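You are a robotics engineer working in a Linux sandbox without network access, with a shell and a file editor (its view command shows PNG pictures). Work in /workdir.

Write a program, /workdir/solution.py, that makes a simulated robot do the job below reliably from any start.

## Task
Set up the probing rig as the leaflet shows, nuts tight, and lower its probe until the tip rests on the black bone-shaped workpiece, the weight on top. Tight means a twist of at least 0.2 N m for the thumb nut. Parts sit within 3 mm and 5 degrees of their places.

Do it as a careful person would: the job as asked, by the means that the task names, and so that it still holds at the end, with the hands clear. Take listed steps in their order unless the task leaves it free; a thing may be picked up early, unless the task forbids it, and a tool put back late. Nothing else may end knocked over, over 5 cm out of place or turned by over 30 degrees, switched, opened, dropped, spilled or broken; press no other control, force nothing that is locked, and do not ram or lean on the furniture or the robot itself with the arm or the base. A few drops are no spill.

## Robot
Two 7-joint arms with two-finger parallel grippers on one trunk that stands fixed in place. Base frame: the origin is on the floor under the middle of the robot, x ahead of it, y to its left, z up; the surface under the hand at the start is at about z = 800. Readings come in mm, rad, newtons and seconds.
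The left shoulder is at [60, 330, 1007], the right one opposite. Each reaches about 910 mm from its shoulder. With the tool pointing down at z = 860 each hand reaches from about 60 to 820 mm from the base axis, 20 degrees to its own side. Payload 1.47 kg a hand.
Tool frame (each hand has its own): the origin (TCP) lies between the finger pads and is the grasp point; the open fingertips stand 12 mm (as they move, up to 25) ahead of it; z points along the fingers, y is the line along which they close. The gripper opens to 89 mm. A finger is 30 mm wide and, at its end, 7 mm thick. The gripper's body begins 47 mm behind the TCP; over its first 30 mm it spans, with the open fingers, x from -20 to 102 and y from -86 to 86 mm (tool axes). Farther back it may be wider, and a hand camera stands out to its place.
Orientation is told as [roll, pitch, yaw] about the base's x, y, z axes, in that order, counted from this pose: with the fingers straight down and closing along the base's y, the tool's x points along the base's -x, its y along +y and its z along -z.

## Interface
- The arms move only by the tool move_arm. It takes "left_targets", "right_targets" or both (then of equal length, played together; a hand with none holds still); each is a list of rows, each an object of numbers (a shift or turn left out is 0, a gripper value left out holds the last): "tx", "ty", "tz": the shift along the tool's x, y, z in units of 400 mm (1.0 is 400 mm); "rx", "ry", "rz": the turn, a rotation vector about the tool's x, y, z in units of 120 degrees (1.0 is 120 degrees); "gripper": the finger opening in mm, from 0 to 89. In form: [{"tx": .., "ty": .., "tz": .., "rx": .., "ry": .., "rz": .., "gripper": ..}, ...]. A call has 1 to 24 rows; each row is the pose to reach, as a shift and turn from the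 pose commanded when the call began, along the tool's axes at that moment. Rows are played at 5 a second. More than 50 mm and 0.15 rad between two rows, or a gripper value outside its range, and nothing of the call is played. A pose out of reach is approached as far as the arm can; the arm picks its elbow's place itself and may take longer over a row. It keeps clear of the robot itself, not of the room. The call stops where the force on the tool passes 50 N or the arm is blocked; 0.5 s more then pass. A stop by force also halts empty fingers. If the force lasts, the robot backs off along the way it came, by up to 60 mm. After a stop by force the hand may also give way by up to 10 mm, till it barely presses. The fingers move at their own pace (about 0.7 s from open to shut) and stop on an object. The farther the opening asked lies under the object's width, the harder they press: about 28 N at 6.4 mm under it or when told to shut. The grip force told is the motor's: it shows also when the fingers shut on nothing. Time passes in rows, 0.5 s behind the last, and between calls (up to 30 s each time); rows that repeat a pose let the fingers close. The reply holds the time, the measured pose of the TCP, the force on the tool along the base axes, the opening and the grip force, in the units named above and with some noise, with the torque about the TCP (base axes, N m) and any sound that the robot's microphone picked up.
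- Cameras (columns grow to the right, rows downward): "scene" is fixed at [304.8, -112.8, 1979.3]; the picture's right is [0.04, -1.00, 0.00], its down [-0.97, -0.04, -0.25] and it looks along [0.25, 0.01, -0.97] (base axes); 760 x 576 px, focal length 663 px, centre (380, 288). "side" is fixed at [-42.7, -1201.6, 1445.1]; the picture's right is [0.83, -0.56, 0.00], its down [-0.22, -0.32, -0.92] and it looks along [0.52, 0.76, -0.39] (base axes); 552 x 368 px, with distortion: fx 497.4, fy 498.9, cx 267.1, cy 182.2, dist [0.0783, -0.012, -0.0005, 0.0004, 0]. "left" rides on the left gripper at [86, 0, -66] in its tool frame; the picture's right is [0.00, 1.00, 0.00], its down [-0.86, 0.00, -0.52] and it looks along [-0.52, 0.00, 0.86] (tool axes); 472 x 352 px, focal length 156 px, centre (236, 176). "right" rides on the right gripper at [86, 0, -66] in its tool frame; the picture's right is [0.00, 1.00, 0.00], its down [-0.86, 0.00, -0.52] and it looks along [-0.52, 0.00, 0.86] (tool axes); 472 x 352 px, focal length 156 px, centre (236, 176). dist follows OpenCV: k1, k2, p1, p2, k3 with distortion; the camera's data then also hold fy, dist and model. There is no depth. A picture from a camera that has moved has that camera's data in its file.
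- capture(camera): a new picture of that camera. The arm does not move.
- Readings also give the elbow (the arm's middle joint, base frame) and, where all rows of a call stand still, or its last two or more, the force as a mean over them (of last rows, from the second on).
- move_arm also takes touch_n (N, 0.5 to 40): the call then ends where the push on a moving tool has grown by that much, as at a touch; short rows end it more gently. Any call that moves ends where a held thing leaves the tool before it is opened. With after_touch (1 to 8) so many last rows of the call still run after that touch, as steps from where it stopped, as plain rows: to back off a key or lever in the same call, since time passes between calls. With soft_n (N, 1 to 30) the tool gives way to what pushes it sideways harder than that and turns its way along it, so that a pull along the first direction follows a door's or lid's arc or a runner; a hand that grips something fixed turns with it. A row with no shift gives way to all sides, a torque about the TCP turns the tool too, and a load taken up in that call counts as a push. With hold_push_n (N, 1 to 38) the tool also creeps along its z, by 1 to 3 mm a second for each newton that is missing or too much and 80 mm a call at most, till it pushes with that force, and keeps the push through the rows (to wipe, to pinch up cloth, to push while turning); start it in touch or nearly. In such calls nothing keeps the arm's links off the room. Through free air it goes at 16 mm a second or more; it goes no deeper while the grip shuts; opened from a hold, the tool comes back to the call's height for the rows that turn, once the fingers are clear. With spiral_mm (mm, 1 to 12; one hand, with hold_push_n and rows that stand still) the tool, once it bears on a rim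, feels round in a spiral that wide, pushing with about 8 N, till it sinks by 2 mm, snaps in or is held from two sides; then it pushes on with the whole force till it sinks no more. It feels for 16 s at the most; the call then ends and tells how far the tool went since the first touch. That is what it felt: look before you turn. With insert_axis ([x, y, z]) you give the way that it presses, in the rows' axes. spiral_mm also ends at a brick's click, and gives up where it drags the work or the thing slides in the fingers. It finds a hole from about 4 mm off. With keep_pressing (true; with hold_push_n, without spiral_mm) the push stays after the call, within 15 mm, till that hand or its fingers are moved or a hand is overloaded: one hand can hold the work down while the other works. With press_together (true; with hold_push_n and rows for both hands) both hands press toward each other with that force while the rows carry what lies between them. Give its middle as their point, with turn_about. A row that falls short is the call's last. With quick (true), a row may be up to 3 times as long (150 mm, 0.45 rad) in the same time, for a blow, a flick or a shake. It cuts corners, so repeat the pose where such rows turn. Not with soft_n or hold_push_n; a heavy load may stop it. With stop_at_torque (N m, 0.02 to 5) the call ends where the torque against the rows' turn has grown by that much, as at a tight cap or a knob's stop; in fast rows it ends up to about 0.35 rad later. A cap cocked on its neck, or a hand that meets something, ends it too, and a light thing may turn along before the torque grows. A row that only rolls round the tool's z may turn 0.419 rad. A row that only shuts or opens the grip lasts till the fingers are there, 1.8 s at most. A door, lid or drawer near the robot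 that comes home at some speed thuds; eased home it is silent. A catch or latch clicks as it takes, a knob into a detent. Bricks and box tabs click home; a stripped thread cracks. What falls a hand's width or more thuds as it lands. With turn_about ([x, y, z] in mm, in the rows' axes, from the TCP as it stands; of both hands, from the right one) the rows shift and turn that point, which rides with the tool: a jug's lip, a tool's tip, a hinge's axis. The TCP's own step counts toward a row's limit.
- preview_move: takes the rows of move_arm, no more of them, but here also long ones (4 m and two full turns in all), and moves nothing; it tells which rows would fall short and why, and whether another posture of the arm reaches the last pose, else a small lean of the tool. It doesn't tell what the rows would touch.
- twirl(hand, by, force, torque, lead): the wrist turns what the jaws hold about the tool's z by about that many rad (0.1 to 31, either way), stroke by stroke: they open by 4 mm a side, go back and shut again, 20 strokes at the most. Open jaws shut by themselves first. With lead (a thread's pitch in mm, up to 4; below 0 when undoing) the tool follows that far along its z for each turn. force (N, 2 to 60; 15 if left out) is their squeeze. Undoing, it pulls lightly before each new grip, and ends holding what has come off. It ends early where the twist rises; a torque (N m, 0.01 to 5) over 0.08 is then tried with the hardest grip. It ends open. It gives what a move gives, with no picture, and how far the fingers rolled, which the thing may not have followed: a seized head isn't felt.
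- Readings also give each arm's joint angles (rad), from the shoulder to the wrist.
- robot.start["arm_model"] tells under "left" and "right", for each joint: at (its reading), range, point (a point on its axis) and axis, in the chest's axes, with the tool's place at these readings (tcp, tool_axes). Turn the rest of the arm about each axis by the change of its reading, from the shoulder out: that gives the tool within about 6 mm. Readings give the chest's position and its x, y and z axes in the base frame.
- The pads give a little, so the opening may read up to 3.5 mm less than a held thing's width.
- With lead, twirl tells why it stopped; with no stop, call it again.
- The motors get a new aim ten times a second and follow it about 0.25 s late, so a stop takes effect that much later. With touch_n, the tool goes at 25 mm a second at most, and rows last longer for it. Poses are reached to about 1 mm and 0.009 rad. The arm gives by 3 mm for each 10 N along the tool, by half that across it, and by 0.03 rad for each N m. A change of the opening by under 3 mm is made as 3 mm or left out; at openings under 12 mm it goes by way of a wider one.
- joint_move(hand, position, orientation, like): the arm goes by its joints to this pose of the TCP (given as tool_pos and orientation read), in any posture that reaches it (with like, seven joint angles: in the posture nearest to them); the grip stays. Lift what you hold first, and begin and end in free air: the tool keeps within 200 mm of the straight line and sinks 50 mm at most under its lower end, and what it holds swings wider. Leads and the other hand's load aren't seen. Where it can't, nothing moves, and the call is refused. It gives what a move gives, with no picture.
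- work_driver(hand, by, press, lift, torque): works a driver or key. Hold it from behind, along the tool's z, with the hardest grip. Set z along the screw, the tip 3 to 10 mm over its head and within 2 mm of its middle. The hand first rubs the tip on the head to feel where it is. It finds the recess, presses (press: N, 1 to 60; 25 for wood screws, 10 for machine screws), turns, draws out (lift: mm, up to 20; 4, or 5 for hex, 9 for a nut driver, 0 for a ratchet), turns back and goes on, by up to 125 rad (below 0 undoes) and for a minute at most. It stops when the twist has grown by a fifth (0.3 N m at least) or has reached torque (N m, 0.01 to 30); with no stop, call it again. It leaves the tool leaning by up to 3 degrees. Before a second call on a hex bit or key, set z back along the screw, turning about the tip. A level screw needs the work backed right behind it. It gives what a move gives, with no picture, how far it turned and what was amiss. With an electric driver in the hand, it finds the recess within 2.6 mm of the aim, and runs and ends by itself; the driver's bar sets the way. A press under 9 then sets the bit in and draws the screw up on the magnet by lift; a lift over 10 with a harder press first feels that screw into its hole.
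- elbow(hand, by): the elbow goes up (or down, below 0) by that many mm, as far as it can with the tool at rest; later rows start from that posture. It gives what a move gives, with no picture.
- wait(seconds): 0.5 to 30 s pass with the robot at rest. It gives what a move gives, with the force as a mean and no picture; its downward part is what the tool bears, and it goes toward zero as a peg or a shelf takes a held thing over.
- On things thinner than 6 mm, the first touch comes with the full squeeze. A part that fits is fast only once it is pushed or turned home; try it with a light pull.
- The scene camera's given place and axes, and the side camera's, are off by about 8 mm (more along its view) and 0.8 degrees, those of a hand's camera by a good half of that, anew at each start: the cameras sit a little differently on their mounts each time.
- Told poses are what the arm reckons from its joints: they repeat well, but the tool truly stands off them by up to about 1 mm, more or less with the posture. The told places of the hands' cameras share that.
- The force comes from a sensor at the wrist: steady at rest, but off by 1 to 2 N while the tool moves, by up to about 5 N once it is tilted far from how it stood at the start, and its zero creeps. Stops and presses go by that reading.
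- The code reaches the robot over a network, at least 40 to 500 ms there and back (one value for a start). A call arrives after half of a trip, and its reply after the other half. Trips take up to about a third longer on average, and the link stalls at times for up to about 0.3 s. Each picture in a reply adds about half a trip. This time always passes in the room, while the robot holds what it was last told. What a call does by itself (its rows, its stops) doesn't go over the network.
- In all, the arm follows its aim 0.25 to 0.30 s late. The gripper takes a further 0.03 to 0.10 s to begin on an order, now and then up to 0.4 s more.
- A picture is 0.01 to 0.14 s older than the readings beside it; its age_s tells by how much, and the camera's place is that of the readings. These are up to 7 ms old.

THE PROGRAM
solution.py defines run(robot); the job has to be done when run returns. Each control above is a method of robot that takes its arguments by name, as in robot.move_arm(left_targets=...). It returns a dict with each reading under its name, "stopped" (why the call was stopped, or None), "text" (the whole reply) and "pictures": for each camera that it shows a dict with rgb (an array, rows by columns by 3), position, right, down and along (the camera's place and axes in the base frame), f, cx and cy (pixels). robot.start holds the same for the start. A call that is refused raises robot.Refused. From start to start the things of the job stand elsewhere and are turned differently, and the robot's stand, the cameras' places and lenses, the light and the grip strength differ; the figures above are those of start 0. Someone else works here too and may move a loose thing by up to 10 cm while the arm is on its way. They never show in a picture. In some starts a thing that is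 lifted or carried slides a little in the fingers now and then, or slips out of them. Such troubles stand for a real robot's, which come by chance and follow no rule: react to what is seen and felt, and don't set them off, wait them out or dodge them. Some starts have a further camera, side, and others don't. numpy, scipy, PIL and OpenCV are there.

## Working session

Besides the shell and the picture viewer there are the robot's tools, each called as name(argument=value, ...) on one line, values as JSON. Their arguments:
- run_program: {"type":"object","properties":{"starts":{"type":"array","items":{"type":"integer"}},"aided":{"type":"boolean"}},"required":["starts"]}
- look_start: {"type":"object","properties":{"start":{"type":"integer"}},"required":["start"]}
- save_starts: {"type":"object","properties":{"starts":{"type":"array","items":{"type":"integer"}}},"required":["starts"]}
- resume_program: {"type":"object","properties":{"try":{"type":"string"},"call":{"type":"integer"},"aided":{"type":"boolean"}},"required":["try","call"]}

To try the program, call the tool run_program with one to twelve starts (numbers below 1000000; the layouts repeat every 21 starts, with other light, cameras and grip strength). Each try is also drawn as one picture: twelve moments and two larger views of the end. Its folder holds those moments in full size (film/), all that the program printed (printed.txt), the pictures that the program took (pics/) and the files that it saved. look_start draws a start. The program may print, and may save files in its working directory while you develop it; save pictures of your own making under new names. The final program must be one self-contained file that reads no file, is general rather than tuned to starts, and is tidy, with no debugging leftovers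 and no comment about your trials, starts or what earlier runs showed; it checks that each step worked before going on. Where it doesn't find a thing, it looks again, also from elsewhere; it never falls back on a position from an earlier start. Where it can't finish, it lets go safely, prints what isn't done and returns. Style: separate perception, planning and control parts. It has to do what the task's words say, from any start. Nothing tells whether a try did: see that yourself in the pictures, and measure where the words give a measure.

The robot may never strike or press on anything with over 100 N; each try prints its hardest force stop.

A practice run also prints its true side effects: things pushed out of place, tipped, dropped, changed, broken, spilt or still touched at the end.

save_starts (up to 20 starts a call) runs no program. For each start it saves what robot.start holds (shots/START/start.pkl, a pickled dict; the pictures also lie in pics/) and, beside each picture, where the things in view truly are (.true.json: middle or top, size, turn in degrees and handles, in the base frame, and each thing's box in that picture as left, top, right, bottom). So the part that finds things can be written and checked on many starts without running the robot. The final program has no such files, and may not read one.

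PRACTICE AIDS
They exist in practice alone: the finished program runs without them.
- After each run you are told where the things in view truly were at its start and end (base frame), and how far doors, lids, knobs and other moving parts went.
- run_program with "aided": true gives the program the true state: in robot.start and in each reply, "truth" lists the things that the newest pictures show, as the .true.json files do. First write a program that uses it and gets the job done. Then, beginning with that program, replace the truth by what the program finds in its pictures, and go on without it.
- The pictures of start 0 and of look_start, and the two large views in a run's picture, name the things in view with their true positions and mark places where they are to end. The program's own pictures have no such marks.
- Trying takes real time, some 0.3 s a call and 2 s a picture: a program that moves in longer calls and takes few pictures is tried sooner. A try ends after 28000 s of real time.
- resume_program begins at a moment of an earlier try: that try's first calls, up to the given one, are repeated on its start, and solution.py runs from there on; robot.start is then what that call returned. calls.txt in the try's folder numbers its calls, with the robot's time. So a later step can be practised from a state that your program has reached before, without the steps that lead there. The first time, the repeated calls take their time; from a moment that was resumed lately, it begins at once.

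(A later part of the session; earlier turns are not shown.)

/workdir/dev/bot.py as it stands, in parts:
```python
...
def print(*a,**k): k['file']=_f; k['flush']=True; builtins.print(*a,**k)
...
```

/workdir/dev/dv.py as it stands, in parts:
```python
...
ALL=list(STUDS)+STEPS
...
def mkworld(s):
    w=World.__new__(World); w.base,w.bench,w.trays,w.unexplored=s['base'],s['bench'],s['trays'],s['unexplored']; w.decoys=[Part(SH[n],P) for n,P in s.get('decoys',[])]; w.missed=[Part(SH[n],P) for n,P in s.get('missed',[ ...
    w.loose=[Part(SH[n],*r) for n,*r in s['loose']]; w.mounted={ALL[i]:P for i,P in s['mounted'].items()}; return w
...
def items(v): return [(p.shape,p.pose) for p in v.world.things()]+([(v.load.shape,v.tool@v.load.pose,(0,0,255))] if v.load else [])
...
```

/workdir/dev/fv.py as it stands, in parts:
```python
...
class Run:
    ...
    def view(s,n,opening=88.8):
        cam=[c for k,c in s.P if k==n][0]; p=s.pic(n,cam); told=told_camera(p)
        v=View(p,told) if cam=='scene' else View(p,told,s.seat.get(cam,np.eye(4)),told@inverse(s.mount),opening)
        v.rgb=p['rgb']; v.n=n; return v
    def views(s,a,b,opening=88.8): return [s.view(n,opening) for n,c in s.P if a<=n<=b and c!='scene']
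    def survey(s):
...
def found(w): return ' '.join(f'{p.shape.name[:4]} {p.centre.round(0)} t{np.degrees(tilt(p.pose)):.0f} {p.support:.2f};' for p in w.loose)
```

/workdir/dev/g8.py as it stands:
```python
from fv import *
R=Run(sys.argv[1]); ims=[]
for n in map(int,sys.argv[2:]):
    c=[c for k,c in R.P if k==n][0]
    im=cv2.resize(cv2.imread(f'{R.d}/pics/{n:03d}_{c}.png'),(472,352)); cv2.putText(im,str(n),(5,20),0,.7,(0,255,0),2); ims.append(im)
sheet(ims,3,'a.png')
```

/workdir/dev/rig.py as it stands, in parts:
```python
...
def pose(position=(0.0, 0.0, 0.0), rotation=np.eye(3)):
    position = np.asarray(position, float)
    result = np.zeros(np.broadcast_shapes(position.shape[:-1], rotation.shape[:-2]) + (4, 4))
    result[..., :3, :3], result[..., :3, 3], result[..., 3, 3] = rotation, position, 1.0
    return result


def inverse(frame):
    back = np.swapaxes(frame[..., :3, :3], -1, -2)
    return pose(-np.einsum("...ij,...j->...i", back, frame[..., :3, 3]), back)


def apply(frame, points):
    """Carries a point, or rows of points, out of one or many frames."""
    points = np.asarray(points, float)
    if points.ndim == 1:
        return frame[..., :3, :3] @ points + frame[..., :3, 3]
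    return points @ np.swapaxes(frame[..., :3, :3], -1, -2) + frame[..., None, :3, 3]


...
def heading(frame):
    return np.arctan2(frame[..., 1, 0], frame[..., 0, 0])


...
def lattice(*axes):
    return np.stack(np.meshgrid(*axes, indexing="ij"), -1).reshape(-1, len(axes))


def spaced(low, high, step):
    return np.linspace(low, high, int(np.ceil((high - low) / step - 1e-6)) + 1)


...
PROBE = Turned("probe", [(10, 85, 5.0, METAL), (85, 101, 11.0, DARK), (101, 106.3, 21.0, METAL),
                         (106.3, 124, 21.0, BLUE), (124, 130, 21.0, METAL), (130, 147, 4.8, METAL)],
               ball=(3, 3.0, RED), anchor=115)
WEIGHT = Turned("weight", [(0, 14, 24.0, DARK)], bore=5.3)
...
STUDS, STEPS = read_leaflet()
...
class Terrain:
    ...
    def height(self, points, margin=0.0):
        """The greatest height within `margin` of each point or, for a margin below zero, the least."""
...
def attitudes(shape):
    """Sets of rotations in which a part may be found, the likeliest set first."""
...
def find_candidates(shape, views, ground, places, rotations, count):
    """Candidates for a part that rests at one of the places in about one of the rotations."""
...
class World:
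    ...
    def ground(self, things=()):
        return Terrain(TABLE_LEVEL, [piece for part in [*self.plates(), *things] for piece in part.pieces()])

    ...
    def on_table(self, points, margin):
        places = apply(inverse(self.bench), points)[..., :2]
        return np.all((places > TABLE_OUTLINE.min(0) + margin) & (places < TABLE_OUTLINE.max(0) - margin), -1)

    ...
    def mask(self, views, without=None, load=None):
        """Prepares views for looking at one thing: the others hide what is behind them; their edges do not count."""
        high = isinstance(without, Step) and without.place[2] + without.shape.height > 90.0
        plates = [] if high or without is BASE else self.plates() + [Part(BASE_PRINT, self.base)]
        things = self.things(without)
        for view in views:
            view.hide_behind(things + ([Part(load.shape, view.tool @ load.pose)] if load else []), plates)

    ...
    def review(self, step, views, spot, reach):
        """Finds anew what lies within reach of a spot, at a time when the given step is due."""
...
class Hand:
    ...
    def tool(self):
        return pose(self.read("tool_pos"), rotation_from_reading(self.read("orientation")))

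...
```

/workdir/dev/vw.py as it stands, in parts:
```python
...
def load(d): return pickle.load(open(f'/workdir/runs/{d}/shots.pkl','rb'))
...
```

run_program(starts=[189,190,191,192,193,194,195,196,197,198,199])

```text
start 189: the program ran to its end; ended at 7217 s after 4827 calls; force stops 0; side effects: none; picture: runs/039_start189/film.png
truly, at the start (base frame, mm): probing base middle [553.0, -60.0, 858.0], turned 178.0 degrees; locating dowel middle [633.0, 290.0, 827.0], turned 109.0 degrees; locating dowel middle [568.0, 432.0, 821.0], turned 144.0 degrees; locating dowel middle [640.0, 416.0, 821.0], turned 18.0 degrees; locating dowel middle [740.0, 285.0, 827.0], turned 156.0 degrees; locating dowel middle [646.0, 145.0, 827.0], turned 92.0 degrees; bone-shaped workpiece middle [770.0, 358.0, 819.0], turned -160.0 degrees; bowed workpiece middle [728.0, 185.0, 819.0], turned -90.0 degrees; round workpiece middle [658.0, 191.0, 819.0], turned 75.0 degrees; datum ball middle [587.0, 118.0, 828.0], turned 52.0 degrees; bridge column middle [677.0, -310.0, 842.0], turned -73.0 degrees; bridge column middle [691.0, -393.0, 842.0], turned -2.0 degrees; probe bridge middle [739.0, -326.0, 822.0], turned -88.0 degrees; guide bush middle [571.0, -255.0, 819.0], turned 51.0 degrees; plunger probe middle [670.0, -510.0, 821.0], turned -10.0 degrees; probe weight middle [545.0, -487.0, 807.0], turned 52.0 degrees
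truly, at the end (base frame, mm): probing base middle [553.0, -60.0, 858.0], turned 178.0 degrees; locating dowel middle [647.0, -11.0, 827.0], turned 79.0 degrees; locating dowel middle [592.0, -101.0, 827.0], turned 79.0 degrees; locating dowel middle [512.0, -99.0, 827.0], turned -21.0 degrees; locating dowel middle [523.0, -14.0, 827.0], turned 127.0 degrees; locating dowel middle [587.0, -9.0, 827.0], turned 150.0 degrees; bone-shaped workpiece middle [556.0, -101.0, 831.0], turned 179.0 degrees; bowed workpiece middle [617.0, -18.0, 831.0], turned 179.0 degrees; round workpiece middle [523.0, -14.0, 831.0], turned 59.0 degrees; datum ball middle [457.0, -12.0, 835.0], turned 65.0 degrees; bridge column middle [651.0, -103.0, 854.0], turned -45.0 degrees; bridge column middle [452.0, -96.0, 854.0], turned 26.0 degrees; probe bridge middle [552.0, -100.0, 896.0], turned -2.0 degrees; guide bush middle [553.0, -99.0, 903.0], turned 64.0 degrees; plunger probe middle [634.0, -619.0, 822.0], turned -28.0 degrees; probe weight middle [545.0, -487.0, 807.0], turned 52.0 degrees
Trying again: the dowel is not seen in its place
Trying again: the column is not seen in its place
Trying again: the probe was not found
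Trying again: the probe was not found
Trying again: the probe was not found
Trying again: the probe was not found
Trying again: the probe was not found
Trying again: the probe was not found
Trying again: the probe was not found
Trying again: the probe was not found
Trying again: the probe was not found
Trying again: the probe was not found
Trying again: the probe was not found
Trying again: the probe was not found
Trying again: the probe was not found
Trying again: the probe was not found
Trying again: the probe was not found
Giving up: the probe was not found
Not done: placing a probe, placing a weight

start 190: the program ran to its end; ended at 2115 s after 1321 calls; force stops 0; side effects: none; picture: runs/039_start190/film.png
truly, at the start (base frame, mm): probing base middle [560.0, 65.0, 858.0], turned -90.0 degrees; locating dowel middle [490.0, 475.0, 827.0], turned -90.0 degrees; locating dowel middle [473.0, 367.0, 827.0], turned 26.0 degrees; locating dowel middle [521.0, 502.0, 827.0], turned -16.0 degrees; locating dowel middle [566.0, 339.0, 827.0], turned -117.0 degrees; locating dowel middle [434.0, 301.0, 806.0], turned 90.0 degrees; bone-shaped workpiece middle [668.0, 462.0, 819.0], turned -121.0 degrees; bowed workpiece middle [628.0, 285.0, 819.0], turned -90.0 degrees; round workpiece middle [561.0, 428.0, 819.0], turned 163.0 degrees; datum ball middle [485.0, 519.0, 828.0], turned 108.0 degrees; bridge column middle [403.0, -319.0, 811.0], turned 92.0 degrees; bridge column middle [588.0, -366.0, 842.0], turned -37.0 degrees; probe bridge middle [635.0, -235.0, 822.0], turned -90.0 degrees; guide bush middle [576.0, -130.0, 818.0], turned -98.0 degrees; plunger probe middle [516.0, -120.0, 830.0], turned 154.0 degrees; probe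 weight middle [525.0, -388.0, 811.0], turned 47.0 degrees
truly, at the end (base frame, mm): probing base middle [560.0, 65.0, 858.0], turned -90.0 degrees; locating dowel middle [508.0, 97.0, 827.0], turned -134.0 degrees; locating dowel middle [508.0, 157.0, 827.0], turned -3.0 degrees; locating dowel middle [600.0, 25.0, 827.0], turned 28.0 degrees; locating dowel middle [600.0, 105.0, 827.0], turned -177.0 degrees; locating dowel middle [515.0, 33.0, 827.0], turned -1.0 degrees; bone-shaped workpiece middle [601.0, 68.0, 831.0], turned -90.0 degrees; bowed workpiece middle [516.0, 127.0, 831.0], turned -90.0 degrees; round workpiece middle [516.0, 33.0, 831.0], turned 90.0 degrees; datum ball middle [515.0, -33.0, 835.0], turned 65.0 degrees; bridge column middle [600.0, -35.0, 854.0], turned -159.0 degrees; bridge column middle [600.0, 165.0, 854.0], turned 10.0 degrees; probe bridge middle [600.0, 65.0, 896.0], turned -90.0 degrees; guide bush middle [600.0, 65.0, 904.0], turned 3.0 degrees; plunger probe middle [601.0, 65.0, 917.0], turned 66.0 degrees; probe weight middle [602.0, 64.0, 981.0], turned 137.0 degrees
Trying again: the dowel is not where it was
Trying again: the datum ball slipped
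The rig is set up.

start 191: the program ran to its end; ended at 1817 s after 1104 calls; force stops 0; side effects: none; picture: runs/039_start191/film.png
truly, at the start (base frame, mm): probing base middle [595.0, -60.0, 858.0], turned -14.0 degrees; locating dowel middle [732.0, 211.0, 827.0], turned -163.0 degrees; locating dowel middle [732.0, 277.0, 827.0], turned -46.0 degrees; locating dowel middle [568.0, 245.0, 827.0], turned -73.0 degrees; locating dowel middle [541.0, 301.0, 821.0], turned -41.0 degrees; locating dowel middle [682.0, 285.0, 827.0], turned -65.0 degrees; bone-shaped workpiece middle [670.0, 394.0, 819.0], turned -180.0 degrees; bowed workpiece middle [723.0, 122.0, 819.0], turned 142.0 degrees; round workpiece middle [615.0, 187.0, 819.0], turned -3.0 degrees; datum ball middle [631.0, 320.0, 834.0], turned 77.0 degrees; bridge column middle [658.0, -286.0, 842.0], turned 51.0 degrees; bridge column middle [572.0, -376.0, 842.0], turned -156.0 degrees; probe bridge middle [735.0, -335.0, 822.0], turned -90.0 degrees; guide bush middle [569.0, -286.0, 818.0], turned 159.0 degrees; plunger probe middle [616.0, -215.0, 827.0], turned -103.0 degrees; probe weight middle [564.0, -468.0, 813.0], turned -22.0 degrees
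truly, at the end (base frame, mm): probing base middle [572.0, -71.0, 858.0], turned -19.0 degrees; locating dowel middle [588.0, -124.0, 827.0], turned 163.0 degrees; locating dowel middle [623.0, -46.0, 827.0], turned 69.0 degrees; locating dowel middle [468.0, -91.0, 827.0], turned -108.0 degrees; locating dowel middle [547.0, -21.0, 827.0], turned -43.0 degrees; locating dowel middle [525.0, -110.0, 827.0], turned -115.0 degrees; bone-shaped workpiece middle [582.0, -32.0, 831.0], turned -19.0 degrees; bowed workpiece middle [500.0, -94.0, 831.0], turned -19.0 degrees; round workpiece middle [589.0, -124.0, 831.0], turned -25.0 degrees; datum ball middle [651.0, -145.0, 835.0], turned 58.0 degrees; bridge column middle [680.0, -66.0, 854.0], turned 66.0 degrees; bridge column middle [490.0, -1.0, 854.0], turned -125.0 degrees; probe bridge middle [584.0, -33.0, 896.0], turned -19.0 degrees; guide bush middle [584.0, -33.0, 904.0], turned 61.0 degrees; plunger probe middle [584.0, -34.0, 917.0], turned 95.0 degrees; probe weight middle [584.0, -36.0, 981.0], turned 24.0 degrees
Trying again: the round workpiece is not where it was
The rig is set up.

start 192: the program ran to its end; ended at 1692 s after 1046 calls; force stops 0; side effects: none; picture: runs/039_start192/film.png
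truly, at the start (base frame, mm): probing base middle [549.0, 13.0, 858.0], turned 7.0 degrees; locating dowel middle [707.0, 318.0, 827.0], turned -42.0 degrees; locating dowel middle [674.0, 318.0, 827.0], turned -72.0 degrees; locating dowel middle [563.0, 365.0, 827.0], turned -73.0 degrees; locating dowel middle [645.0, 379.0, 827.0], turned 11.0 degrees; locating dowel middle [576.0, 317.0, 827.0], turned -88.0 degrees; bone-shaped workpiece middle [642.0, 465.0, 818.0], turned -168.0 degrees; bowed workpiece middle [631.0, 216.0, 819.0], turned 67.0 degrees; round workpiece middle [713.0, 368.0, 819.0], turned -92.0 degrees; datum ball middle [717.0, 193.0, 834.0], turned 51.0 degrees; bridge column middle [545.0, -219.0, 842.0], turned 25.0 degrees; bridge column middle [714.0, -131.0, 836.0], turned -25.0 degrees; probe bridge middle [685.0, -285.0, 822.0], turned -90.0 degrees; guide bush middle [625.0, -374.0, 818.0], turned -93.0 degrees; plunger probe middle [609.0, -216.0, 879.0], turned -90.0 degrees; probe weight middle [498.0, -410.0, 812.0], turned 114.0 degrees
truly, at the end (base frame, mm): probing base middle [549.0, 13.0, 858.0], turned 7.0 degrees; locating dowel middle [587.0, -28.0, 827.0], turned -74.0 degrees; locating dowel middle [584.0, 57.0, 827.0], turned 137.0 degrees; locating dowel middle [464.0, -50.0, 827.0], turned -119.0 degrees; locating dowel middle [505.0, 47.0, 827.0], turned -4.0 degrees; locating dowel middle [524.0, -43.0, 827.0], turned -133.0 degrees; bone-shaped workpiece middle [541.0, 52.0, 831.0], turned 7.0 degrees; bowed workpiece middle [494.0, -40.0, 831.0], turned 7.0 degrees; round workpiece middle [587.0, -29.0, 831.0], turned -122.0 degrees; datum ball middle [652.0, -20.0, 835.0], turned 125.0 degrees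; bridge column middle [644.0, 65.0, 854.0], turned 56.0 degrees; bridge column middle [445.0, 40.0, 854.0], turned 6.0 degrees; probe bridge middle [544.0, 53.0, 896.0], turned -173.0 degrees; guide bush middle [544.0, 52.0, 904.0], turned 174.0 degrees; plunger probe middle [545.0, 52.0, 917.0], turned -62.0 degrees; probe weight middle [546.0, 51.0, 981.0], turned -141.0 degrees
Trying again: the datum ball slipped
The rig is set up.

start 193: the program ran to its end; ended at 1977 s after 1228 calls; force stops 0; side effects: none; picture: runs/039_start193/film.png
truly, at the start (base frame, mm): probing base middle [483.0, 132.0, 858.0], turned -9.0 degrees; locating dowel middle [457.0, 488.0, 827.0], turned 34.0 degrees; locating dowel middle [671.0, 318.0, 821.0], turned 107.0 degrees; locating dowel middle [444.0, 368.0, 821.0], turned 17.0 degrees; locating dowel middle [433.0, 267.0, 806.0], turned 109.0 degrees; locating dowel middle [540.0, 491.0, 827.0], turned 79.0 degrees; bone-shaped workpiece middle [650.0, 517.0, 819.0], turned 93.0 degrees; bowed workpiece middle [546.0, 307.0, 819.0], turned 91.0 degrees; round workpiece middle [544.0, 394.0, 819.0], turned 174.0 degrees; datum ball middle [443.0, 530.0, 828.0], turned 8.0 degrees; bridge column middle [539.0, -251.0, 817.0], turned -144.0 degrees; bridge column middle [541.0, -369.0, 811.0], turned -5.0 degrees; probe bridge middle [635.0, -185.0, 822.0], turned -90.0 degrees; guide bush middle [578.0, -33.0, 813.0], turned 101.0 degrees; plunger probe middle [533.0, -173.0, 824.0], turned -35.0 degrees; probe weight middle [464.0, -303.0, 813.0], turned -114.0 degrees
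truly, at the end (base frame, mm): probing base middle [483.0, 132.0, 858.0], turned -9.0 degrees; locating dowel middle [528.0, 166.0, 827.0], turned -145.0 degrees; locating dowel middle [384.0, 95.0, 827.0], turned 32.0 degrees; locating dowel middle [449.0, 178.0, 827.0], turned 2.0 degrees; locating dowel middle [508.0, 83.0, 827.0], turned 158.0 degrees; locating dowel middle [443.0, 85.0, 827.0], turned 34.0 degrees; bone-shaped workpiece middle [484.0, 172.0, 831.0], turned -9.0 degrees; bowed workpiece middle [415.0, 97.0, 831.0], turned -10.0 degrees; round workpiece middle [508.0, 82.0, 831.0], turned 83.0 degrees; datum ball middle [573.0, 73.0, 835.0], turned 121.0 degrees; bridge column middle [588.0, 157.0, 854.0], turned -109.0 degrees; bridge column middle [390.0, 187.0, 854.0], turned -175.0 degrees; probe bridge middle [489.0, 172.0, 896.0], turned 171.0 degrees; guide bush middle [489.0, 171.0, 904.0], turned -136.0 degrees; plunger probe middle [488.0, 171.0, 917.0], turned 55.0 degrees; probe weight middle [488.0, 170.0, 981.0], turned -68.0 degrees
Trying again: the datum ball slipped
Trying again: the datum ball slipped
Trying again: the probe slipped
The rig is set up.

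start 194: the program ran to its end; ended at 2353 s after 1381 calls; force stops 0; side effects: none; picture: runs/039_start194/film.png
truly, at the start (base frame, mm): probing base middle [536.0, 73.0, 858.0], turned -90.0 degrees; locating dowel middle [463.0, 298.0, 827.0], turned -1.0 degrees; locating dowel middle [458.0, 330.0, 827.0], turned 27.0 degrees; locating dowel middle [516.0, 207.0, 818.0], turned 137.0 degrees; locating dowel middle [444.0, 452.0, 821.0], turned -81.0 degrees; locating dowel middle [515.0, 331.0, 827.0], turned 141.0 degrees; bone-shaped workpiece middle [630.0, 429.0, 819.0], turned -90.0 degrees; bowed workpiece middle [637.0, 278.0, 819.0], turned 110.0 degrees; round workpiece middle [567.0, 432.0, 819.0], turned 70.0 degrees; datum ball middle [476.0, 561.0, 811.0], turned -176.0 degrees; bridge column middle [422.0, -160.0, 811.0], turned -90.0 degrees; bridge column middle [536.0, -313.0, 842.0], turned 77.0 degrees; probe bridge middle [641.0, -280.0, 822.0], turned 81.0 degrees; guide bush middle [445.0, -297.0, 813.0], turned -179.0 degrees; plunger probe middle [549.0, -258.0, 827.0], turned 73.0 degrees; probe weight middle [440.0, -373.0, 810.0], turned 58.0 degrees
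truly, at the end (base frame, mm): probing base middle [536.0, 73.0, 858.0], turned -90.0 degrees; locating dowel middle [576.0, 33.0, 827.0], turned 120.0 degrees; locating dowel middle [484.0, 166.0, 827.0], turned -3.0 degrees; locating dowel middle [491.0, 41.0, 827.0], turned -118.0 degrees; locating dowel middle [577.0, 113.0, 827.0], turned -159.0 degrees; locating dowel middle [484.0, 106.0, 827.0], turned 111.0 degrees; bone-shaped workpiece middle [576.0, 77.0, 831.0], turned -90.0 degrees; bowed workpiece middle [492.0, 136.0, 831.0], turned -90.0 degrees; round workpiece middle [492.0, 41.0, 831.0], turned 25.0 degrees; datum ball middle [491.0, -25.0, 835.0], turned 139.0 degrees; bridge column middle [576.0, -27.0, 854.0], turned 49.0 degrees; bridge column middle [577.0, 174.0, 854.0], turned 122.0 degrees; probe bridge middle [576.0, 73.0, 896.0], turned -91.0 degrees; guide bush middle [576.0, 74.0, 904.0], turned -153.0 degrees; plunger probe middle [577.0, 74.0, 917.0], turned 163.0 degrees; probe weight middle [577.0, 75.0, 981.0], turned 134.0 degrees
Trying again: the probe is not where it was
Trying again: the weight is not where it was
The rig is set up.

start 195: the program ran to its end; ended at 2097 s after 1195 calls; force stops 0; side effects: none; picture: runs/039_start195/film.png
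truly, at the start (base frame, mm): probing base middle [660.0, -35.0, 858.0], turned -90.0 degrees; locating dowel middle [534.0, 186.0, 806.0], turned -96.0 degrees; locating dowel middle [641.0, 239.0, 827.0], turned 158.0 degrees; locating dowel middle [629.0, 274.0, 827.0], turned 46.0 degrees; locating dowel middle [775.0, 256.0, 821.0], turned -122.0 degrees; locating dowel middle [679.0, 217.0, 827.0], turned 35.0 degrees; bone-shaped workpiece middle [745.0, 353.0, 819.0], turned 151.0 degrees; bowed workpiece middle [728.0, 185.0, 819.0], turned -90.0 degrees; round workpiece middle [562.0, 135.0, 819.0], turned 115.0 degrees; datum ball middle [516.0, 384.0, 811.0], turned -87.0 degrees; bridge column middle [638.0, -356.0, 842.0], turned -128.0 degrees; bridge column middle [513.0, -394.0, 811.0], turned 90.0 degrees; probe bridge middle [735.0, -335.0, 822.0], turned -90.0 degrees; guide bush middle [684.0, -184.0, 813.0], turned -73.0 degrees; plunger probe middle [583.0, -298.0, 827.0], turned 138.0 degrees; probe weight middle [594.0, -485.0, 811.0], turned 10.0 degrees
truly, at the end (base frame, mm): probing base middle [651.0, -30.0, 858.0], turned -85.0 degrees; locating dowel middle [609.0, -66.0, 827.0], turned 145.0 degrees; locating dowel middle [695.0, -67.0, 827.0], turned 162.0 degrees; locating dowel middle [593.0, 57.0, 827.0], turned 21.0 degrees; locating dowel middle [688.0, 13.0, 827.0], turned -69.0 degrees; locating dowel middle [597.0, -2.0, 827.0], turned 34.0 degrees; bone-shaped workpiece middle [691.0, -23.0, 831.0], turned -85.0 degrees; bowed workpiece middle [603.0, 28.0, 831.0], turned -85.0 degrees; round workpiece middle [610.0, -66.0, 831.0], turned 105.0 degrees; datum ball middle [615.0, -131.0, 835.0], turned -156.0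 degrees; bridge column middle [684.0, 72.0, 854.0], turned -97.0 degrees; bridge column middle [700.0, -127.0, 854.0], turned 55.0 degrees; probe bridge middle [691.0, -26.0, 896.0], turned 95.0 degrees; guide bush middle [691.0, -27.0, 904.0], turned -26.0 degrees; plunger probe middle [692.0, -28.0, 917.0], turned 32.0 degrees; probe weight middle [693.0, -28.0, 981.0], turned 88.0 degrees
The rig is set up.

start 196: the program ran to its end; ended at 1853 s after 1033 calls; force stops 0; side effects: none; picture: runs/039_start196/film.png
truly, at the start (base frame, mm): probing base middle [624.0, 58.0, 858.0], turned 177.0 degrees; locating dowel middle [734.0, 328.0, 827.0], turned 58.0 degrees; locating dowel middle [664.0, 494.0, 827.0], turned -5.0 degrees; locating dowel middle [598.0, 464.0, 821.0], turned -150.0 degrees; locating dowel middle [670.0, 409.0, 827.0], turned 143.0 degrees; locating dowel middle [606.0, 304.0, 827.0], turned 37.0 degrees; bone-shaped workpiece middle [830.0, 476.0, 817.0], turned 60.0 degrees; bowed workpiece middle [778.0, 285.0, 819.0], turned -90.0 degrees; round workpiece middle [705.0, 270.0, 819.0], turned -90.0 degrees; datum ball middle [638.0, 183.0, 811.0], turned 11.0 degrees; bridge column middle [660.0, -181.0, 842.0], turned 91.0 degrees; bridge column middle [734.0, -321.0, 842.0], turned -96.0 degrees; probe bridge middle [792.0, -303.0, 822.0], turned -90.0 degrees; guide bush middle [697.0, -221.0, 819.0], turned -89.0 degrees; plunger probe middle [711.0, -68.0, 821.0], turned 71.0 degrees; probe weight middle [729.0, -389.0, 811.0], turned 105.0 degrees
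truly, at the end (base frame, mm): probing base middle [583.0, 79.0, 858.0], turned 177.0 degrees; locating dowel middle [554.0, 125.0, 827.0], turned 34.0 degrees; locating dowel middle [678.0, 126.0, 827.0], turned -35.0 degrees; locating dowel middle [541.0, 41.0, 827.0], turned 171.0 degrees; locating dowel middle [618.0, 129.0, 827.0], turned 131.0 degrees; locating dowel middle [621.0, 37.0, 827.0], turned -114.0 degrees; bone-shaped workpiece middle [586.0, 38.0, 831.0], turned 177.0 degrees; bowed workpiece middle [648.0, 121.0, 831.0], turned 177.0 degrees; round workpiece middle [554.0, 125.0, 831.0], turned -119.0 degrees; datum ball middle [488.0, 129.0, 835.0], turned -94.0 degrees; bridge column middle [681.0, 34.0, 854.0], turned 106.0 degrees; bridge column middle [481.0, 44.0, 854.0], turned -52.0 degrees; probe bridge middle [581.0, 40.0, 896.0], turned 177.0 degrees; guide bush middle [581.0, 39.0, 903.0], turned 162.0 degrees; plunger probe middle [580.0, 39.0, 917.0], turned -110.0 degrees; probe weight middle [580.0, 39.0, 981.0], turned -164.0 degrees
The rig is set up.

start 197: the program ran to its end; ended at 2306 s after 1200 calls; force stops 0; side effects: none; picture: runs/039_start197/film.png
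truly, at the start (base frame, mm): probing base middle [459.0, -83.0, 858.0], turned -157.0 degrees; locating dowel middle [503.0, 393.0, 821.0], turned -68.0 degrees; locating dowel middle [460.0, 284.0, 827.0], turned 141.0 degrees; locating dowel middle [686.0, 250.0, 806.0], turned 90.0 degrees; locating dowel middle [463.0, 54.0, 806.0], turned 163.0 degrees; locating dowel middle [581.0, 206.0, 827.0], turned -145.0 degrees; bone-shaped workpiece middle [621.0, 325.0, 819.0], turned -24.0 degrees; bowed workpiece middle [625.0, 120.0, 819.0], turned -73.0 degrees; round workpiece middle [555.0, 120.0, 819.0], turned -90.0 degrees; datum ball middle [540.0, 189.0, 834.0], turned 27.0 degrees; bridge column middle [651.0, -579.0, 811.0], turned -180.0 degrees; bridge column middle [576.0, -392.0, 842.0], turned 26.0 degrees; probe bridge middle [635.0, -385.0, 822.0], turned -90.0 degrees; guide bush middle [456.0, -403.0, 818.0], turned -21.0 degrees; plunger probe middle [467.0, -335.0, 827.0], turned 97.0 degrees; probe weight middle [468.0, -488.0, 813.0], turned 135.0 degrees
truly, at the end (base frame, mm): probing base middle [459.0, -83.0, 858.0], turned -157.0 degrees; locating dowel middle [438.0, -135.0, 827.0], turned -83.0 degrees; locating dowel middle [512.0, -105.0, 827.0], turned 7.0 degrees; locating dowel middle [412.0, -54.0, 827.0], turned -108.0 degrees; locating dowel middle [469.0, -23.0, 827.0], turned 49.0 degrees; locating dowel middle [524.0, 1.0, 827.0], turned -159.0 degrees; bone-shaped workpiece middle [479.0, -119.0, 831.0], turned -157.0 degrees; bowed workpiece middle [500.0, -18.0, 831.0], turned -157.0 degrees; round workpiece middle [413.0, -53.0, 831.0], turned -106.0 degrees; datum ball middle [352.0, -79.0, 835.0], turned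 11.0 degrees; bridge column middle [382.0, -158.0, 854.0], turned 140.0 degrees; bridge column middle [567.0, -82.0, 854.0], turned 55.0 degrees; probe bridge middle [475.0, -119.0, 896.0], turned 22.0 degrees; guide bush middle [475.0, -120.0, 904.0], turned 32.0 degrees; plunger probe middle [476.0, -120.0, 917.0], turned -41.0 degrees; probe weight middle [477.0, -121.0, 981.0], turned 180.0 degrees
Trying again: the dowel is not seen in its place
The rig is set up.

start 198: the program ran to its end; ended at 1900 s after 1179 calls; force stops 0; side effects: none; picture: runs/039_start198/film.png
truly, at the start (base frame, mm): probing base middle [660.0, 65.0, 858.0], turned -90.0 degrees; locating dowel middle [616.0, 332.0, 827.0], turned -100.0 degrees; locating dowel middle [644.0, 354.0, 827.0], turned -90.0 degrees; locating dowel middle [620.0, 519.0, 821.0], turned 16.0 degrees; locating dowel middle [772.0, 275.0, 821.0], turned 85.0 degrees; locating dowel middle [643.0, 474.0, 827.0], turned -123.0 degrees; bone-shaped workpiece middle [772.0, 456.0, 818.0], turned -92.0 degrees; bowed workpiece middle [728.0, 285.0, 819.0], turned -90.0 degrees; round workpiece middle [641.0, 229.0, 819.0], turned 13.0 degrees; datum ball middle [709.0, 518.0, 828.0], turned 90.0 degrees; bridge column middle [637.0, -235.0, 842.0], turned -2.0 degrees; bridge column middle [681.0, -329.0, 842.0], turned 40.0 degrees; probe bridge middle [731.0, -258.0, 822.0], turned 92.0 degrees; guide bush middle [630.0, -352.0, 818.0], turned -133.0 degrees; plunger probe middle [647.0, -117.0, 832.0], turned -139.0 degrees; probe weight middle [551.0, -384.0, 811.0], turned 152.0 degrees
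truly, at the end (base frame, mm): probing base middle [639.0, 58.0, 858.0], turned -101.0 degrees; locating dowel middle [594.0, 99.0, 827.0], turned -125.0 degrees; locating dowel middle [589.0, 34.0, 827.0], turned -102.0 degrees; locating dowel middle [671.0, 11.0, 827.0], turned 110.0 degrees; locating dowel middle [604.0, 158.0, 827.0], turned 58.0 degrees; locating dowel middle [685.0, 90.0, 827.0], turned 151.0 degrees; bone-shaped workpiece middle [678.0, 55.0, 831.0], turned -101.0 degrees; bowed workpiece middle [606.0, 127.0, 831.0], turned -101.0 degrees; round workpiece middle [589.0, 35.0, 831.0], turned 92.0 degrees; datum ball middle [577.0, -30.0, 835.0], turned -25.0 degrees; bridge column middle [659.0, -48.0, 854.0], turned 12.0 degrees; bridge column middle [697.0, 149.0, 854.0], turned -6.0 degrees; probe bridge middle [677.0, 51.0, 896.0], turned 79.0 degrees; guide bush middle [678.0, 51.0, 904.0], turned -4.0 degrees; plunger probe middle [678.0, 52.0, 917.0], turned 63.0 degrees; probe weight middle [678.0, 53.0, 981.0], turned -55.0 degrees
Trying again: the probe is not where it was
The rig is set up.

start 199: the program ran to its end; ended at 3515 s after 2135 calls; force stops 0; side effects: none; picture: runs/039_start199/film.png
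truly, at the start (base frame, mm): probing base middle [578.0, -23.0, 858.0], turned 180.0 degrees; locating dowel middle [724.0, 259.0, 821.0], turned -112.0 degrees; locating dowel middle [531.0, 403.0, 827.0], turned 3.0 degrees; locating dowel middle [508.0, 304.0, 827.0], turned -71.0 degrees; locating dowel middle [506.0, 131.0, 827.0], turned 155.0 degrees; locating dowel middle [484.0, 205.0, 806.0], turned -105.0 degrees; bone-shaped workpiece middle [617.0, 390.0, 819.0], turned -143.0 degrees; bowed workpiece middle [678.0, 185.0, 819.0], turned -90.0 degrees; round workpiece middle [582.0, 187.0, 819.0], turned 158.0 degrees; datum ball middle [597.0, 253.0, 834.0], turned 8.0 degrees; bridge column middle [493.0, -486.0, 836.0], turned 1.0 degrees; bridge column middle [446.0, -251.0, 811.0], turned -92.0 degrees; probe bridge middle [685.0, -335.0, 822.0], turned -90.0 degrees; guide bush middle [586.0, -209.0, 818.0], turned 29.0 degrees; plunger probe middle [598.0, -318.0, 827.0], turned 126.0 degrees; probe weight middle [511.0, -362.0, 813.0], turned -99.0 degrees
truly, at the end (base frame, mm): probing base middle [578.0, -23.0, 858.0], turned 180.0 degrees; locating dowel middle [611.0, 28.0, 827.0], turned -143.0 degrees; locating dowel middle [671.0, 28.0, 827.0], turned -41.0 degrees; locating dowel middle [617.0, -63.0, 827.0], turned 132.0 degrees; locating dowel middle [537.0, -63.0, 827.0], turned 130.0 degrees; locating dowel middle [547.0, 22.0, 827.0], turned -34.0 degrees; bone-shaped workpiece middle [581.0, -63.0, 831.0], turned 180.0 degrees; bowed workpiece middle [641.0, 21.0, 831.0], turned -180.0 degrees; round workpiece middle [547.0, 22.0, 831.0], turned -173.0 degrees; datum ball middle [480.0, 22.0, 835.0], turned -22.0 degrees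; bridge column middle [678.0, -64.0, 854.0], turned 46.0 degrees; bridge column middle [478.0, -63.0, 854.0], turned 91.0 degrees; probe bridge middle [578.0, -64.0, 896.0], turned 180.0 degrees; guide bush middle [578.0, -63.0, 904.0], turned 122.0 degrees; plunger probe middle [578.0, -63.0, 917.0], turned 147.0 degrees; probe weight middle [578.0, -62.0, 981.0], turned 99.0 degrees
Trying again: the bridge slipped
Trying again: the weight is not seen in its place
Trying again: the hand met something on its way
Trying again: the hand met something on its way
Trying again: the hand met something on its way
Trying again: the weight was not found
The rig is set up.
```

View /workdir/runs/039_start189/film.png

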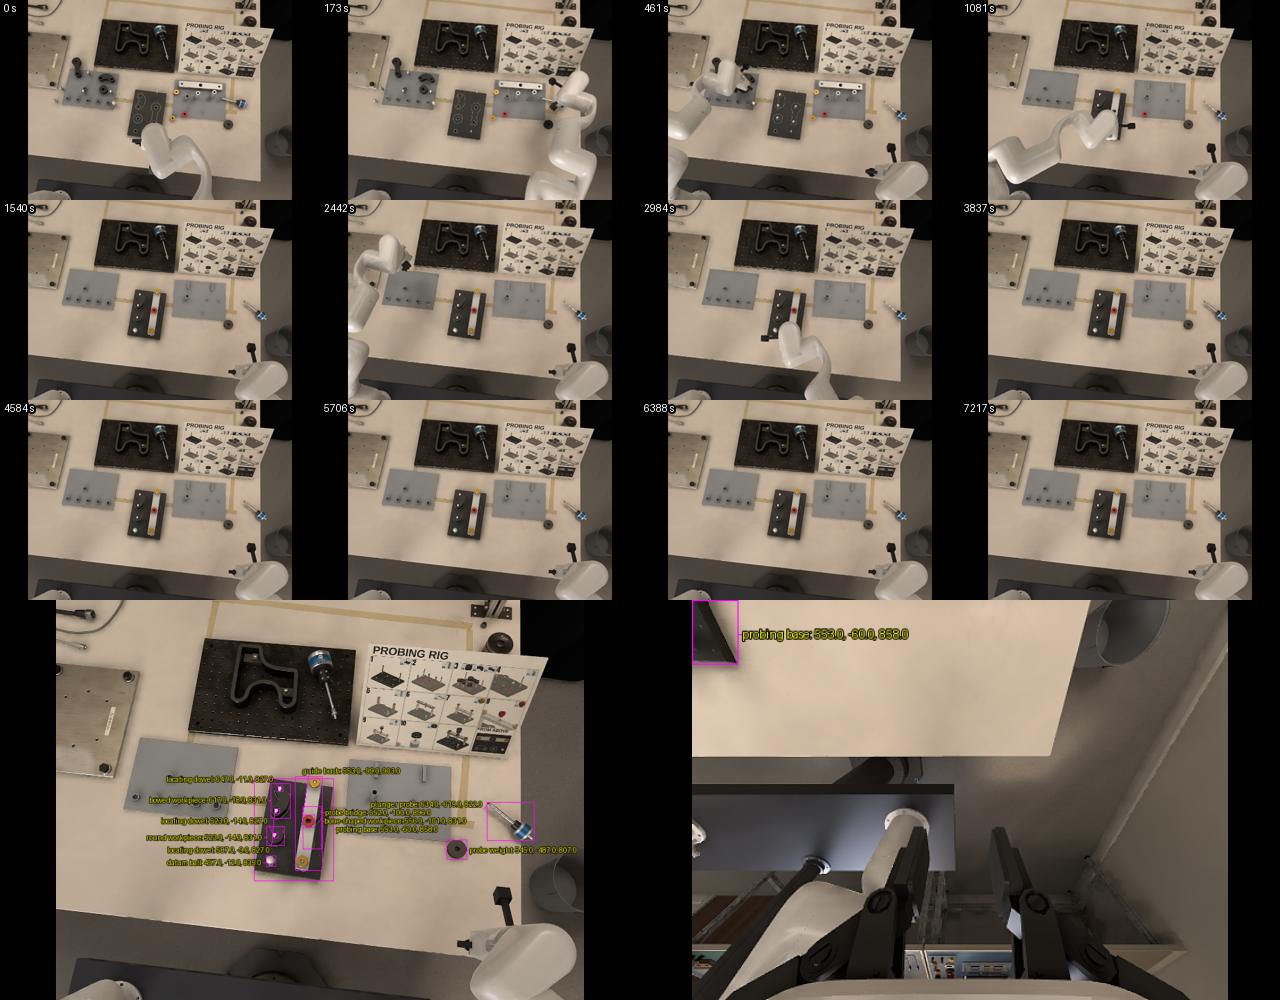

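```bash
cd /workdir; ls runs/039_start189; ls runs/039_start189/pics/*scene.png | head -30; ls runs/039_start189/pics/*.png | wc -l; head -c 1500 runs/039_start189/printed.txt
```

```text
calls.txt
film
film.png
pics
printed.txt
solution.py
runs/039_start189/pics/000_scene.png
runs/039_start189/pics/005_scene.png
runs/039_start189/pics/1089_scene.png
runs/039_start189/pics/1309_scene.png
runs/039_start189/pics/1620_scene.png
runs/039_start189/pics/1867_scene.png
runs/039_start189/pics/2116_scene.png
runs/039_start189/pics/2331_scene.png
runs/039_start189/pics/2641_scene.png
runs/039_start189/pics/2890_scene.png
runs/039_start189/pics/3134_scene.png
runs/039_start189/pics/3353_scene.png
runs/039_start189/pics/3662_scene.png
runs/039_start189/pics/3912_scene.png
runs/039_start189/pics/4160_scene.png
runs/039_start189/pics/4377_scene.png
runs/039_start189/pics/4685_scene.png
runs/039_start189/pics/836_scene.png
1130
Trying again: the dowel is not seen in its place
Trying again: the column is not seen in its place
Trying again: the probe was not found
Trying again: the probe was not found
Trying again: the probe was not found
Trying again: the probe was not found
Trying again: the probe was not found
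Trying again: the probe was not found
Trying again: the probe was not found
Trying again: the probe was not found
Trying again: the probe was not found
Trying again: the probe was not found
Trying again: the probe was not found
Trying again: the probe was not found
Trying again: the probe was not found
Trying again: the probe was not found
Trying again: the probe was not found
Giving up: the probe was not found
Not done: placing a probe, placing a weight
```

```bash
cd /workdir/dev && python3 - <<'X'
from fv import *
R=Run('039_start189')
print([(n,c[0],int(R.T.get(n,0))) for n,c in R.P if n<260])
X
ls ../runs/039_start189/film; ls ../runs/039_start189/pics | head -12
```

```text
[(0, 'l', 0), (0, 'r', 0), (0, 's', 0), (0, 's', 0), (5, 's', 10), (9, 'l', 15), (14, 'l', 20), (18, 'l', 24), (21, 'l', 28), (25, 'l', 34), (28, 'l', 38), (34, 'l', 47), (38, 'l', 51), (44, 'l', 59), (49, 'l', 67), (54, 'l', 73), (58, 'l', 78), (63, 'l', 103), (66, 'l', 106), (71, 'l', 112), (79, 'r', 121), (84, 'r', 130), (87, 'r', 132), (91, 'r', 137), (94, 'r', 143), (98, 'r', 148), (104, 'r', 156), (110, 'r', 163), (114, 'r', 169), (120, 'r', 176), (127, 'r', 204), (134, 'r', 217), (138, 'r', 223), (142, 'r', 230), (147, 'r', 237), (151, 'r', 241), (154, 'r', 246), (157, 'r', 250), (163, 'l', 256), (166, 'l', 258), (171, 'l', 266), (175, 'l', 270), (178, 'l', 277), (189, 'l', 290), (193, 'l', 293), (199, 'l', 306), (202, 'l', 309), (210, 'r', 321), (213, 'r', 324), (217, 'r', 332), (220, 'r', 335), (223, 'r', 338), (230, 'l', 345), (233, 'l', 351), (242, 'l', 360), (245, 'l', 366), (251, 'l', 372), (255, 'l', 377)]
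00_0s.png
01_173s.png
02_461s.png
03_1081s.png
04_1540s.png
05_2442s.png
06_2984s.png
07_3837s.png
08_4584s.png
09_5706s.png
10_6388s.png
11_7217s.png
000_left.json
000_left.png
000_right.json
000_right.png
000_scene.json
000_scene.png
000_side.json
000_side.png
005_scene.json
005_scene.png
009_left.json
009_left.png
```

```bash
cd /workdir/dev && python3 g8.py 039_start189 127 134 138 142 147 151 154 157 210 213 217 220 && python3 - <<'X'
from fv import *
R=Run('039_start189')
for n in (120,127,134,138,142,147,151,154,157,210,213,217,220,223):
    v=R.view(n); print(n,R.T[n],v.tool[:3,3],v.tool[:3,2],v.eye)
X
cd /workdir/dev && python3 g8.py 039_start189 127 134 138 142 147 151 154 157 210 213 217 220
```

```text
120 176.5 [ 731.01 -386.96  938.76] [ 0.06  0.08 -1.  ] [ 777.3 -322.6 1012.7]
127 204.9 [ 651.51 -359.55  941.87] [-0.01  0.07 -1.  ] [ 666.1 -449.1 1001.2]
134 217.7 [ 535.35 -386.39  938.64] [ 0.06  0.08 -1.  ] [ 582.5 -322.8 1012.7]
138 223.1 [ 548.43 -487.4   914.59] [-0.01  0.07 -1.  ] [ 568.9 -575.8  973.9]
142 230.2 [ 638.67 -514.64  913.84] [-0.06 -0.05 -1.  ] [ 707.7 -455.6  973. ]
147 237.3 [ 730.14 -452.9   931.24] [ 0.1  -0.29 -0.95] [ 749.8 -511.8 1020.1]
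151 241.8 [ 667.51 -496.35  871.09] [-0.02 -0.25 -0.97] [ 662.3 -563.3  956.2]
154 246.6 [ 620.24 -534.08  877.57] [ 0.1  -0.04 -0.99] [ 694.2 -561.3  952. ]
157 250.2 [ 631.44 -593.49  869.96] [ 0.14  0.2  -0.97] [ 670.4 -538.7  955. ]
210 321.2 [593.19 -68.69 942.71] [-0.  -0.1 -1. ] [ 591.3 -147.8 1016.8]
213 324.8 [533.33 -76.55 928.07] [ 0.36 -0.15 -0.92] [ 582.8  -96.7 1022.4]
217 332.3 [ 582.45 -104.76  973.45] [ 0. -0. -1.] [ 661.5  -70.6 1039.3]
220 335.5 [ 575.78 -143.88  937.41] [ 0.08  0.2  -0.98] [ 600.4  -79.  1020.7]
223 338.2 [ 601.88 -109.74  946.71] [ 0.05 -0.05 -1.  ] [ 534.8  -48.8 1006.2]
```

View /workdir/pics/a.png

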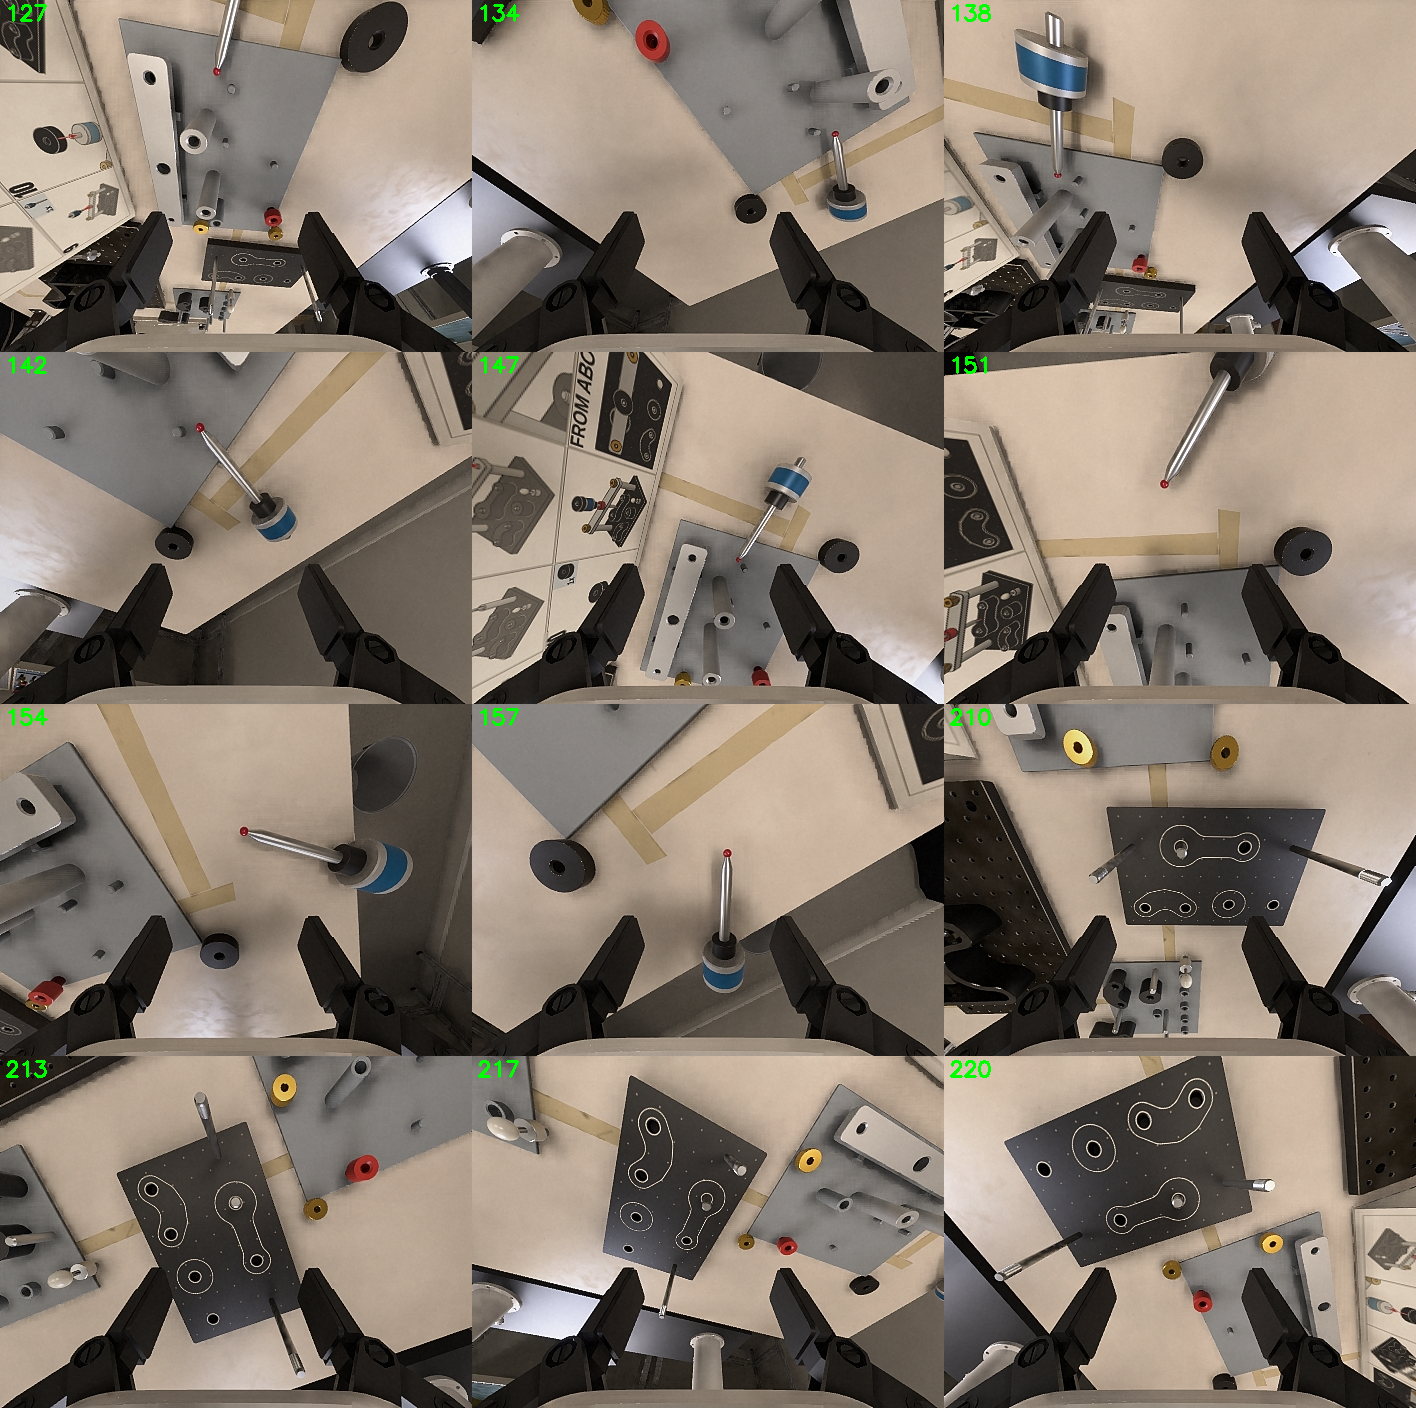

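```bash
cd /workdir/dev && cat > h1.py <<'X'
from fv import *
R=Run('039_start189')
if not os.path.exists('sv/039_start189.pkl'):
    w=R.survey()
    pickle.dump((R.seat,R.next,dict(base=w.base,bench=w.bench,trays=list(w.trays),loose=[(p.shape.name,p.pose,p.support,p.examined) for p in w.loose],mounted={ALL.index(s):P for s,P in w.mounted.items()},unexplored=[])),open('sv/039_start189.pkl','wb'))
R.seat,nx,s=pickle.load(open('sv/039_start189.pkl','rb')); w=mkworld(s); print(found(w),w.bench[:3,3],np.degrees(heading(w.bench)))
for st in STEPS[:15]: w.mounted[st]=pose(st.place)
w.loose=[p for p in w.loose if p.shape is WEIGHT]
print([(n,c[0]) for n,c in R.P if 830<n<900])
V=R.views(837,862,36); spot=np.array([625.,-640,815])
w.mask(V); g=w.ground(); pts=spot+lattice(*[spaced(-100,100,4.)]*2,[0.]); pl=np.c_[pts[:,:2],g.height(pts,4.5)]
for p in find_candidates(PROBE,V,g,pl,attitudes(PROBE)[1],1): print(p.centre,apply(inverse(w.bench),p.centre),p.support,w.on_table(p.centre,15.))
w.review(STEPS[15],V,spot,150.); print(found(w))
X
python3 h1.py; grep -n "on_table\|TABLE_OUTLINE" ../src/*.py
```

```text
bone [771. 361. 818.] t5 0.70; bowe [729. 188. 819.] t0 0.70; roun [659. 193. 819.] t0 0.71; datu [588. 120. 828.] t0 0.61; dowe [569. 434. 821.] t0 0.69; dowe [640. 418. 821.] t0 0.61; dowe [634. 292. 827.] t0 0.61; dowe [647. 147. 827.] t0 0.58; dowe [741. 288. 827.] t0 0.57; prob [ 663. -550.  821.] t90 0.61; brid [ 739. -326.  821.] t0 0.73; weig [ 544. -486.  807.] t0 0.68; guid [ 571. -254.  819.] t0 0.68; thum [ 688. -200.  814.] t0 0.70; thum [ 545. -194.  808.] t0 0.65; colu [ 676. -309.  842.] t0 0.63; colu [ 691. -392.  842.] t0 0.59; [662.37 -33.42 800.  ] 0.41612382696903083
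[(832, 'r'), (836, 's'), (840, 'r'), (843, 'r'), (846, 'r'), (849, 'r'), (852, 'r'), (856, 'r'), (859, 'r'), (862, 'r'), (865, 'r'), (868, 'r'), (873, 'l'), (877, 'l'), (880, 'l'), (883, 'l'), (886, 'l'), (893, 'r'), (896, 'r'), (899, 'r')]
[ 610.01 -652.37  821.35] [ -56.85 -618.55   21.35] 0.6634988282169273 False
[ 609.63 -652.64  821.17] [ -57.24 -618.82   21.17] 0.4214123915286549 False
[ 595.05 -639.67  821.51] [ -71.72 -605.75   21.51] 0.26481820444059934 True
[ 619.31 -659.28  821.83] [ -47.61 -625.53   21.83] 0.23792461419318944 False
weig [ 544. -486.  807.] t0 0.68;
../src/b_shapes.py:279:TABLE_OUTLINE = rectangle(-380, 450, -625, 760)
../src/c_perception.py:467:        self.unexplored = [apply(self.bench, prism(TABLE_OUTLINE, 0.0, 85.0)),
../src/c_perception.py:501:    def on_table(self, points, margin):
../src/c_perception.py:503:        return np.all((places > TABLE_OUTLINE.min(0) + margin) & (places < TABLE_OUTLINE.max(0) - margin), -1)
../src/c_perception.py:508:        outline = apply(self.bench, at_height(TABLE_OUTLINE, 0.0))[:, :2] if spot is None else circle(140.0, spot[:2])
../src/c_perception.py:617:                if self.on_table(part.centre, 15.0) and foreign.height(part.centre) < TABLE_LEVEL + 25.0:
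../src/d_planning.py:477:    brink = ~world.on_table(centres, border) & world.on_table(part.centre, border)
../src/f_job.py:164:                 if world.on_table(spot, -10.0)
```

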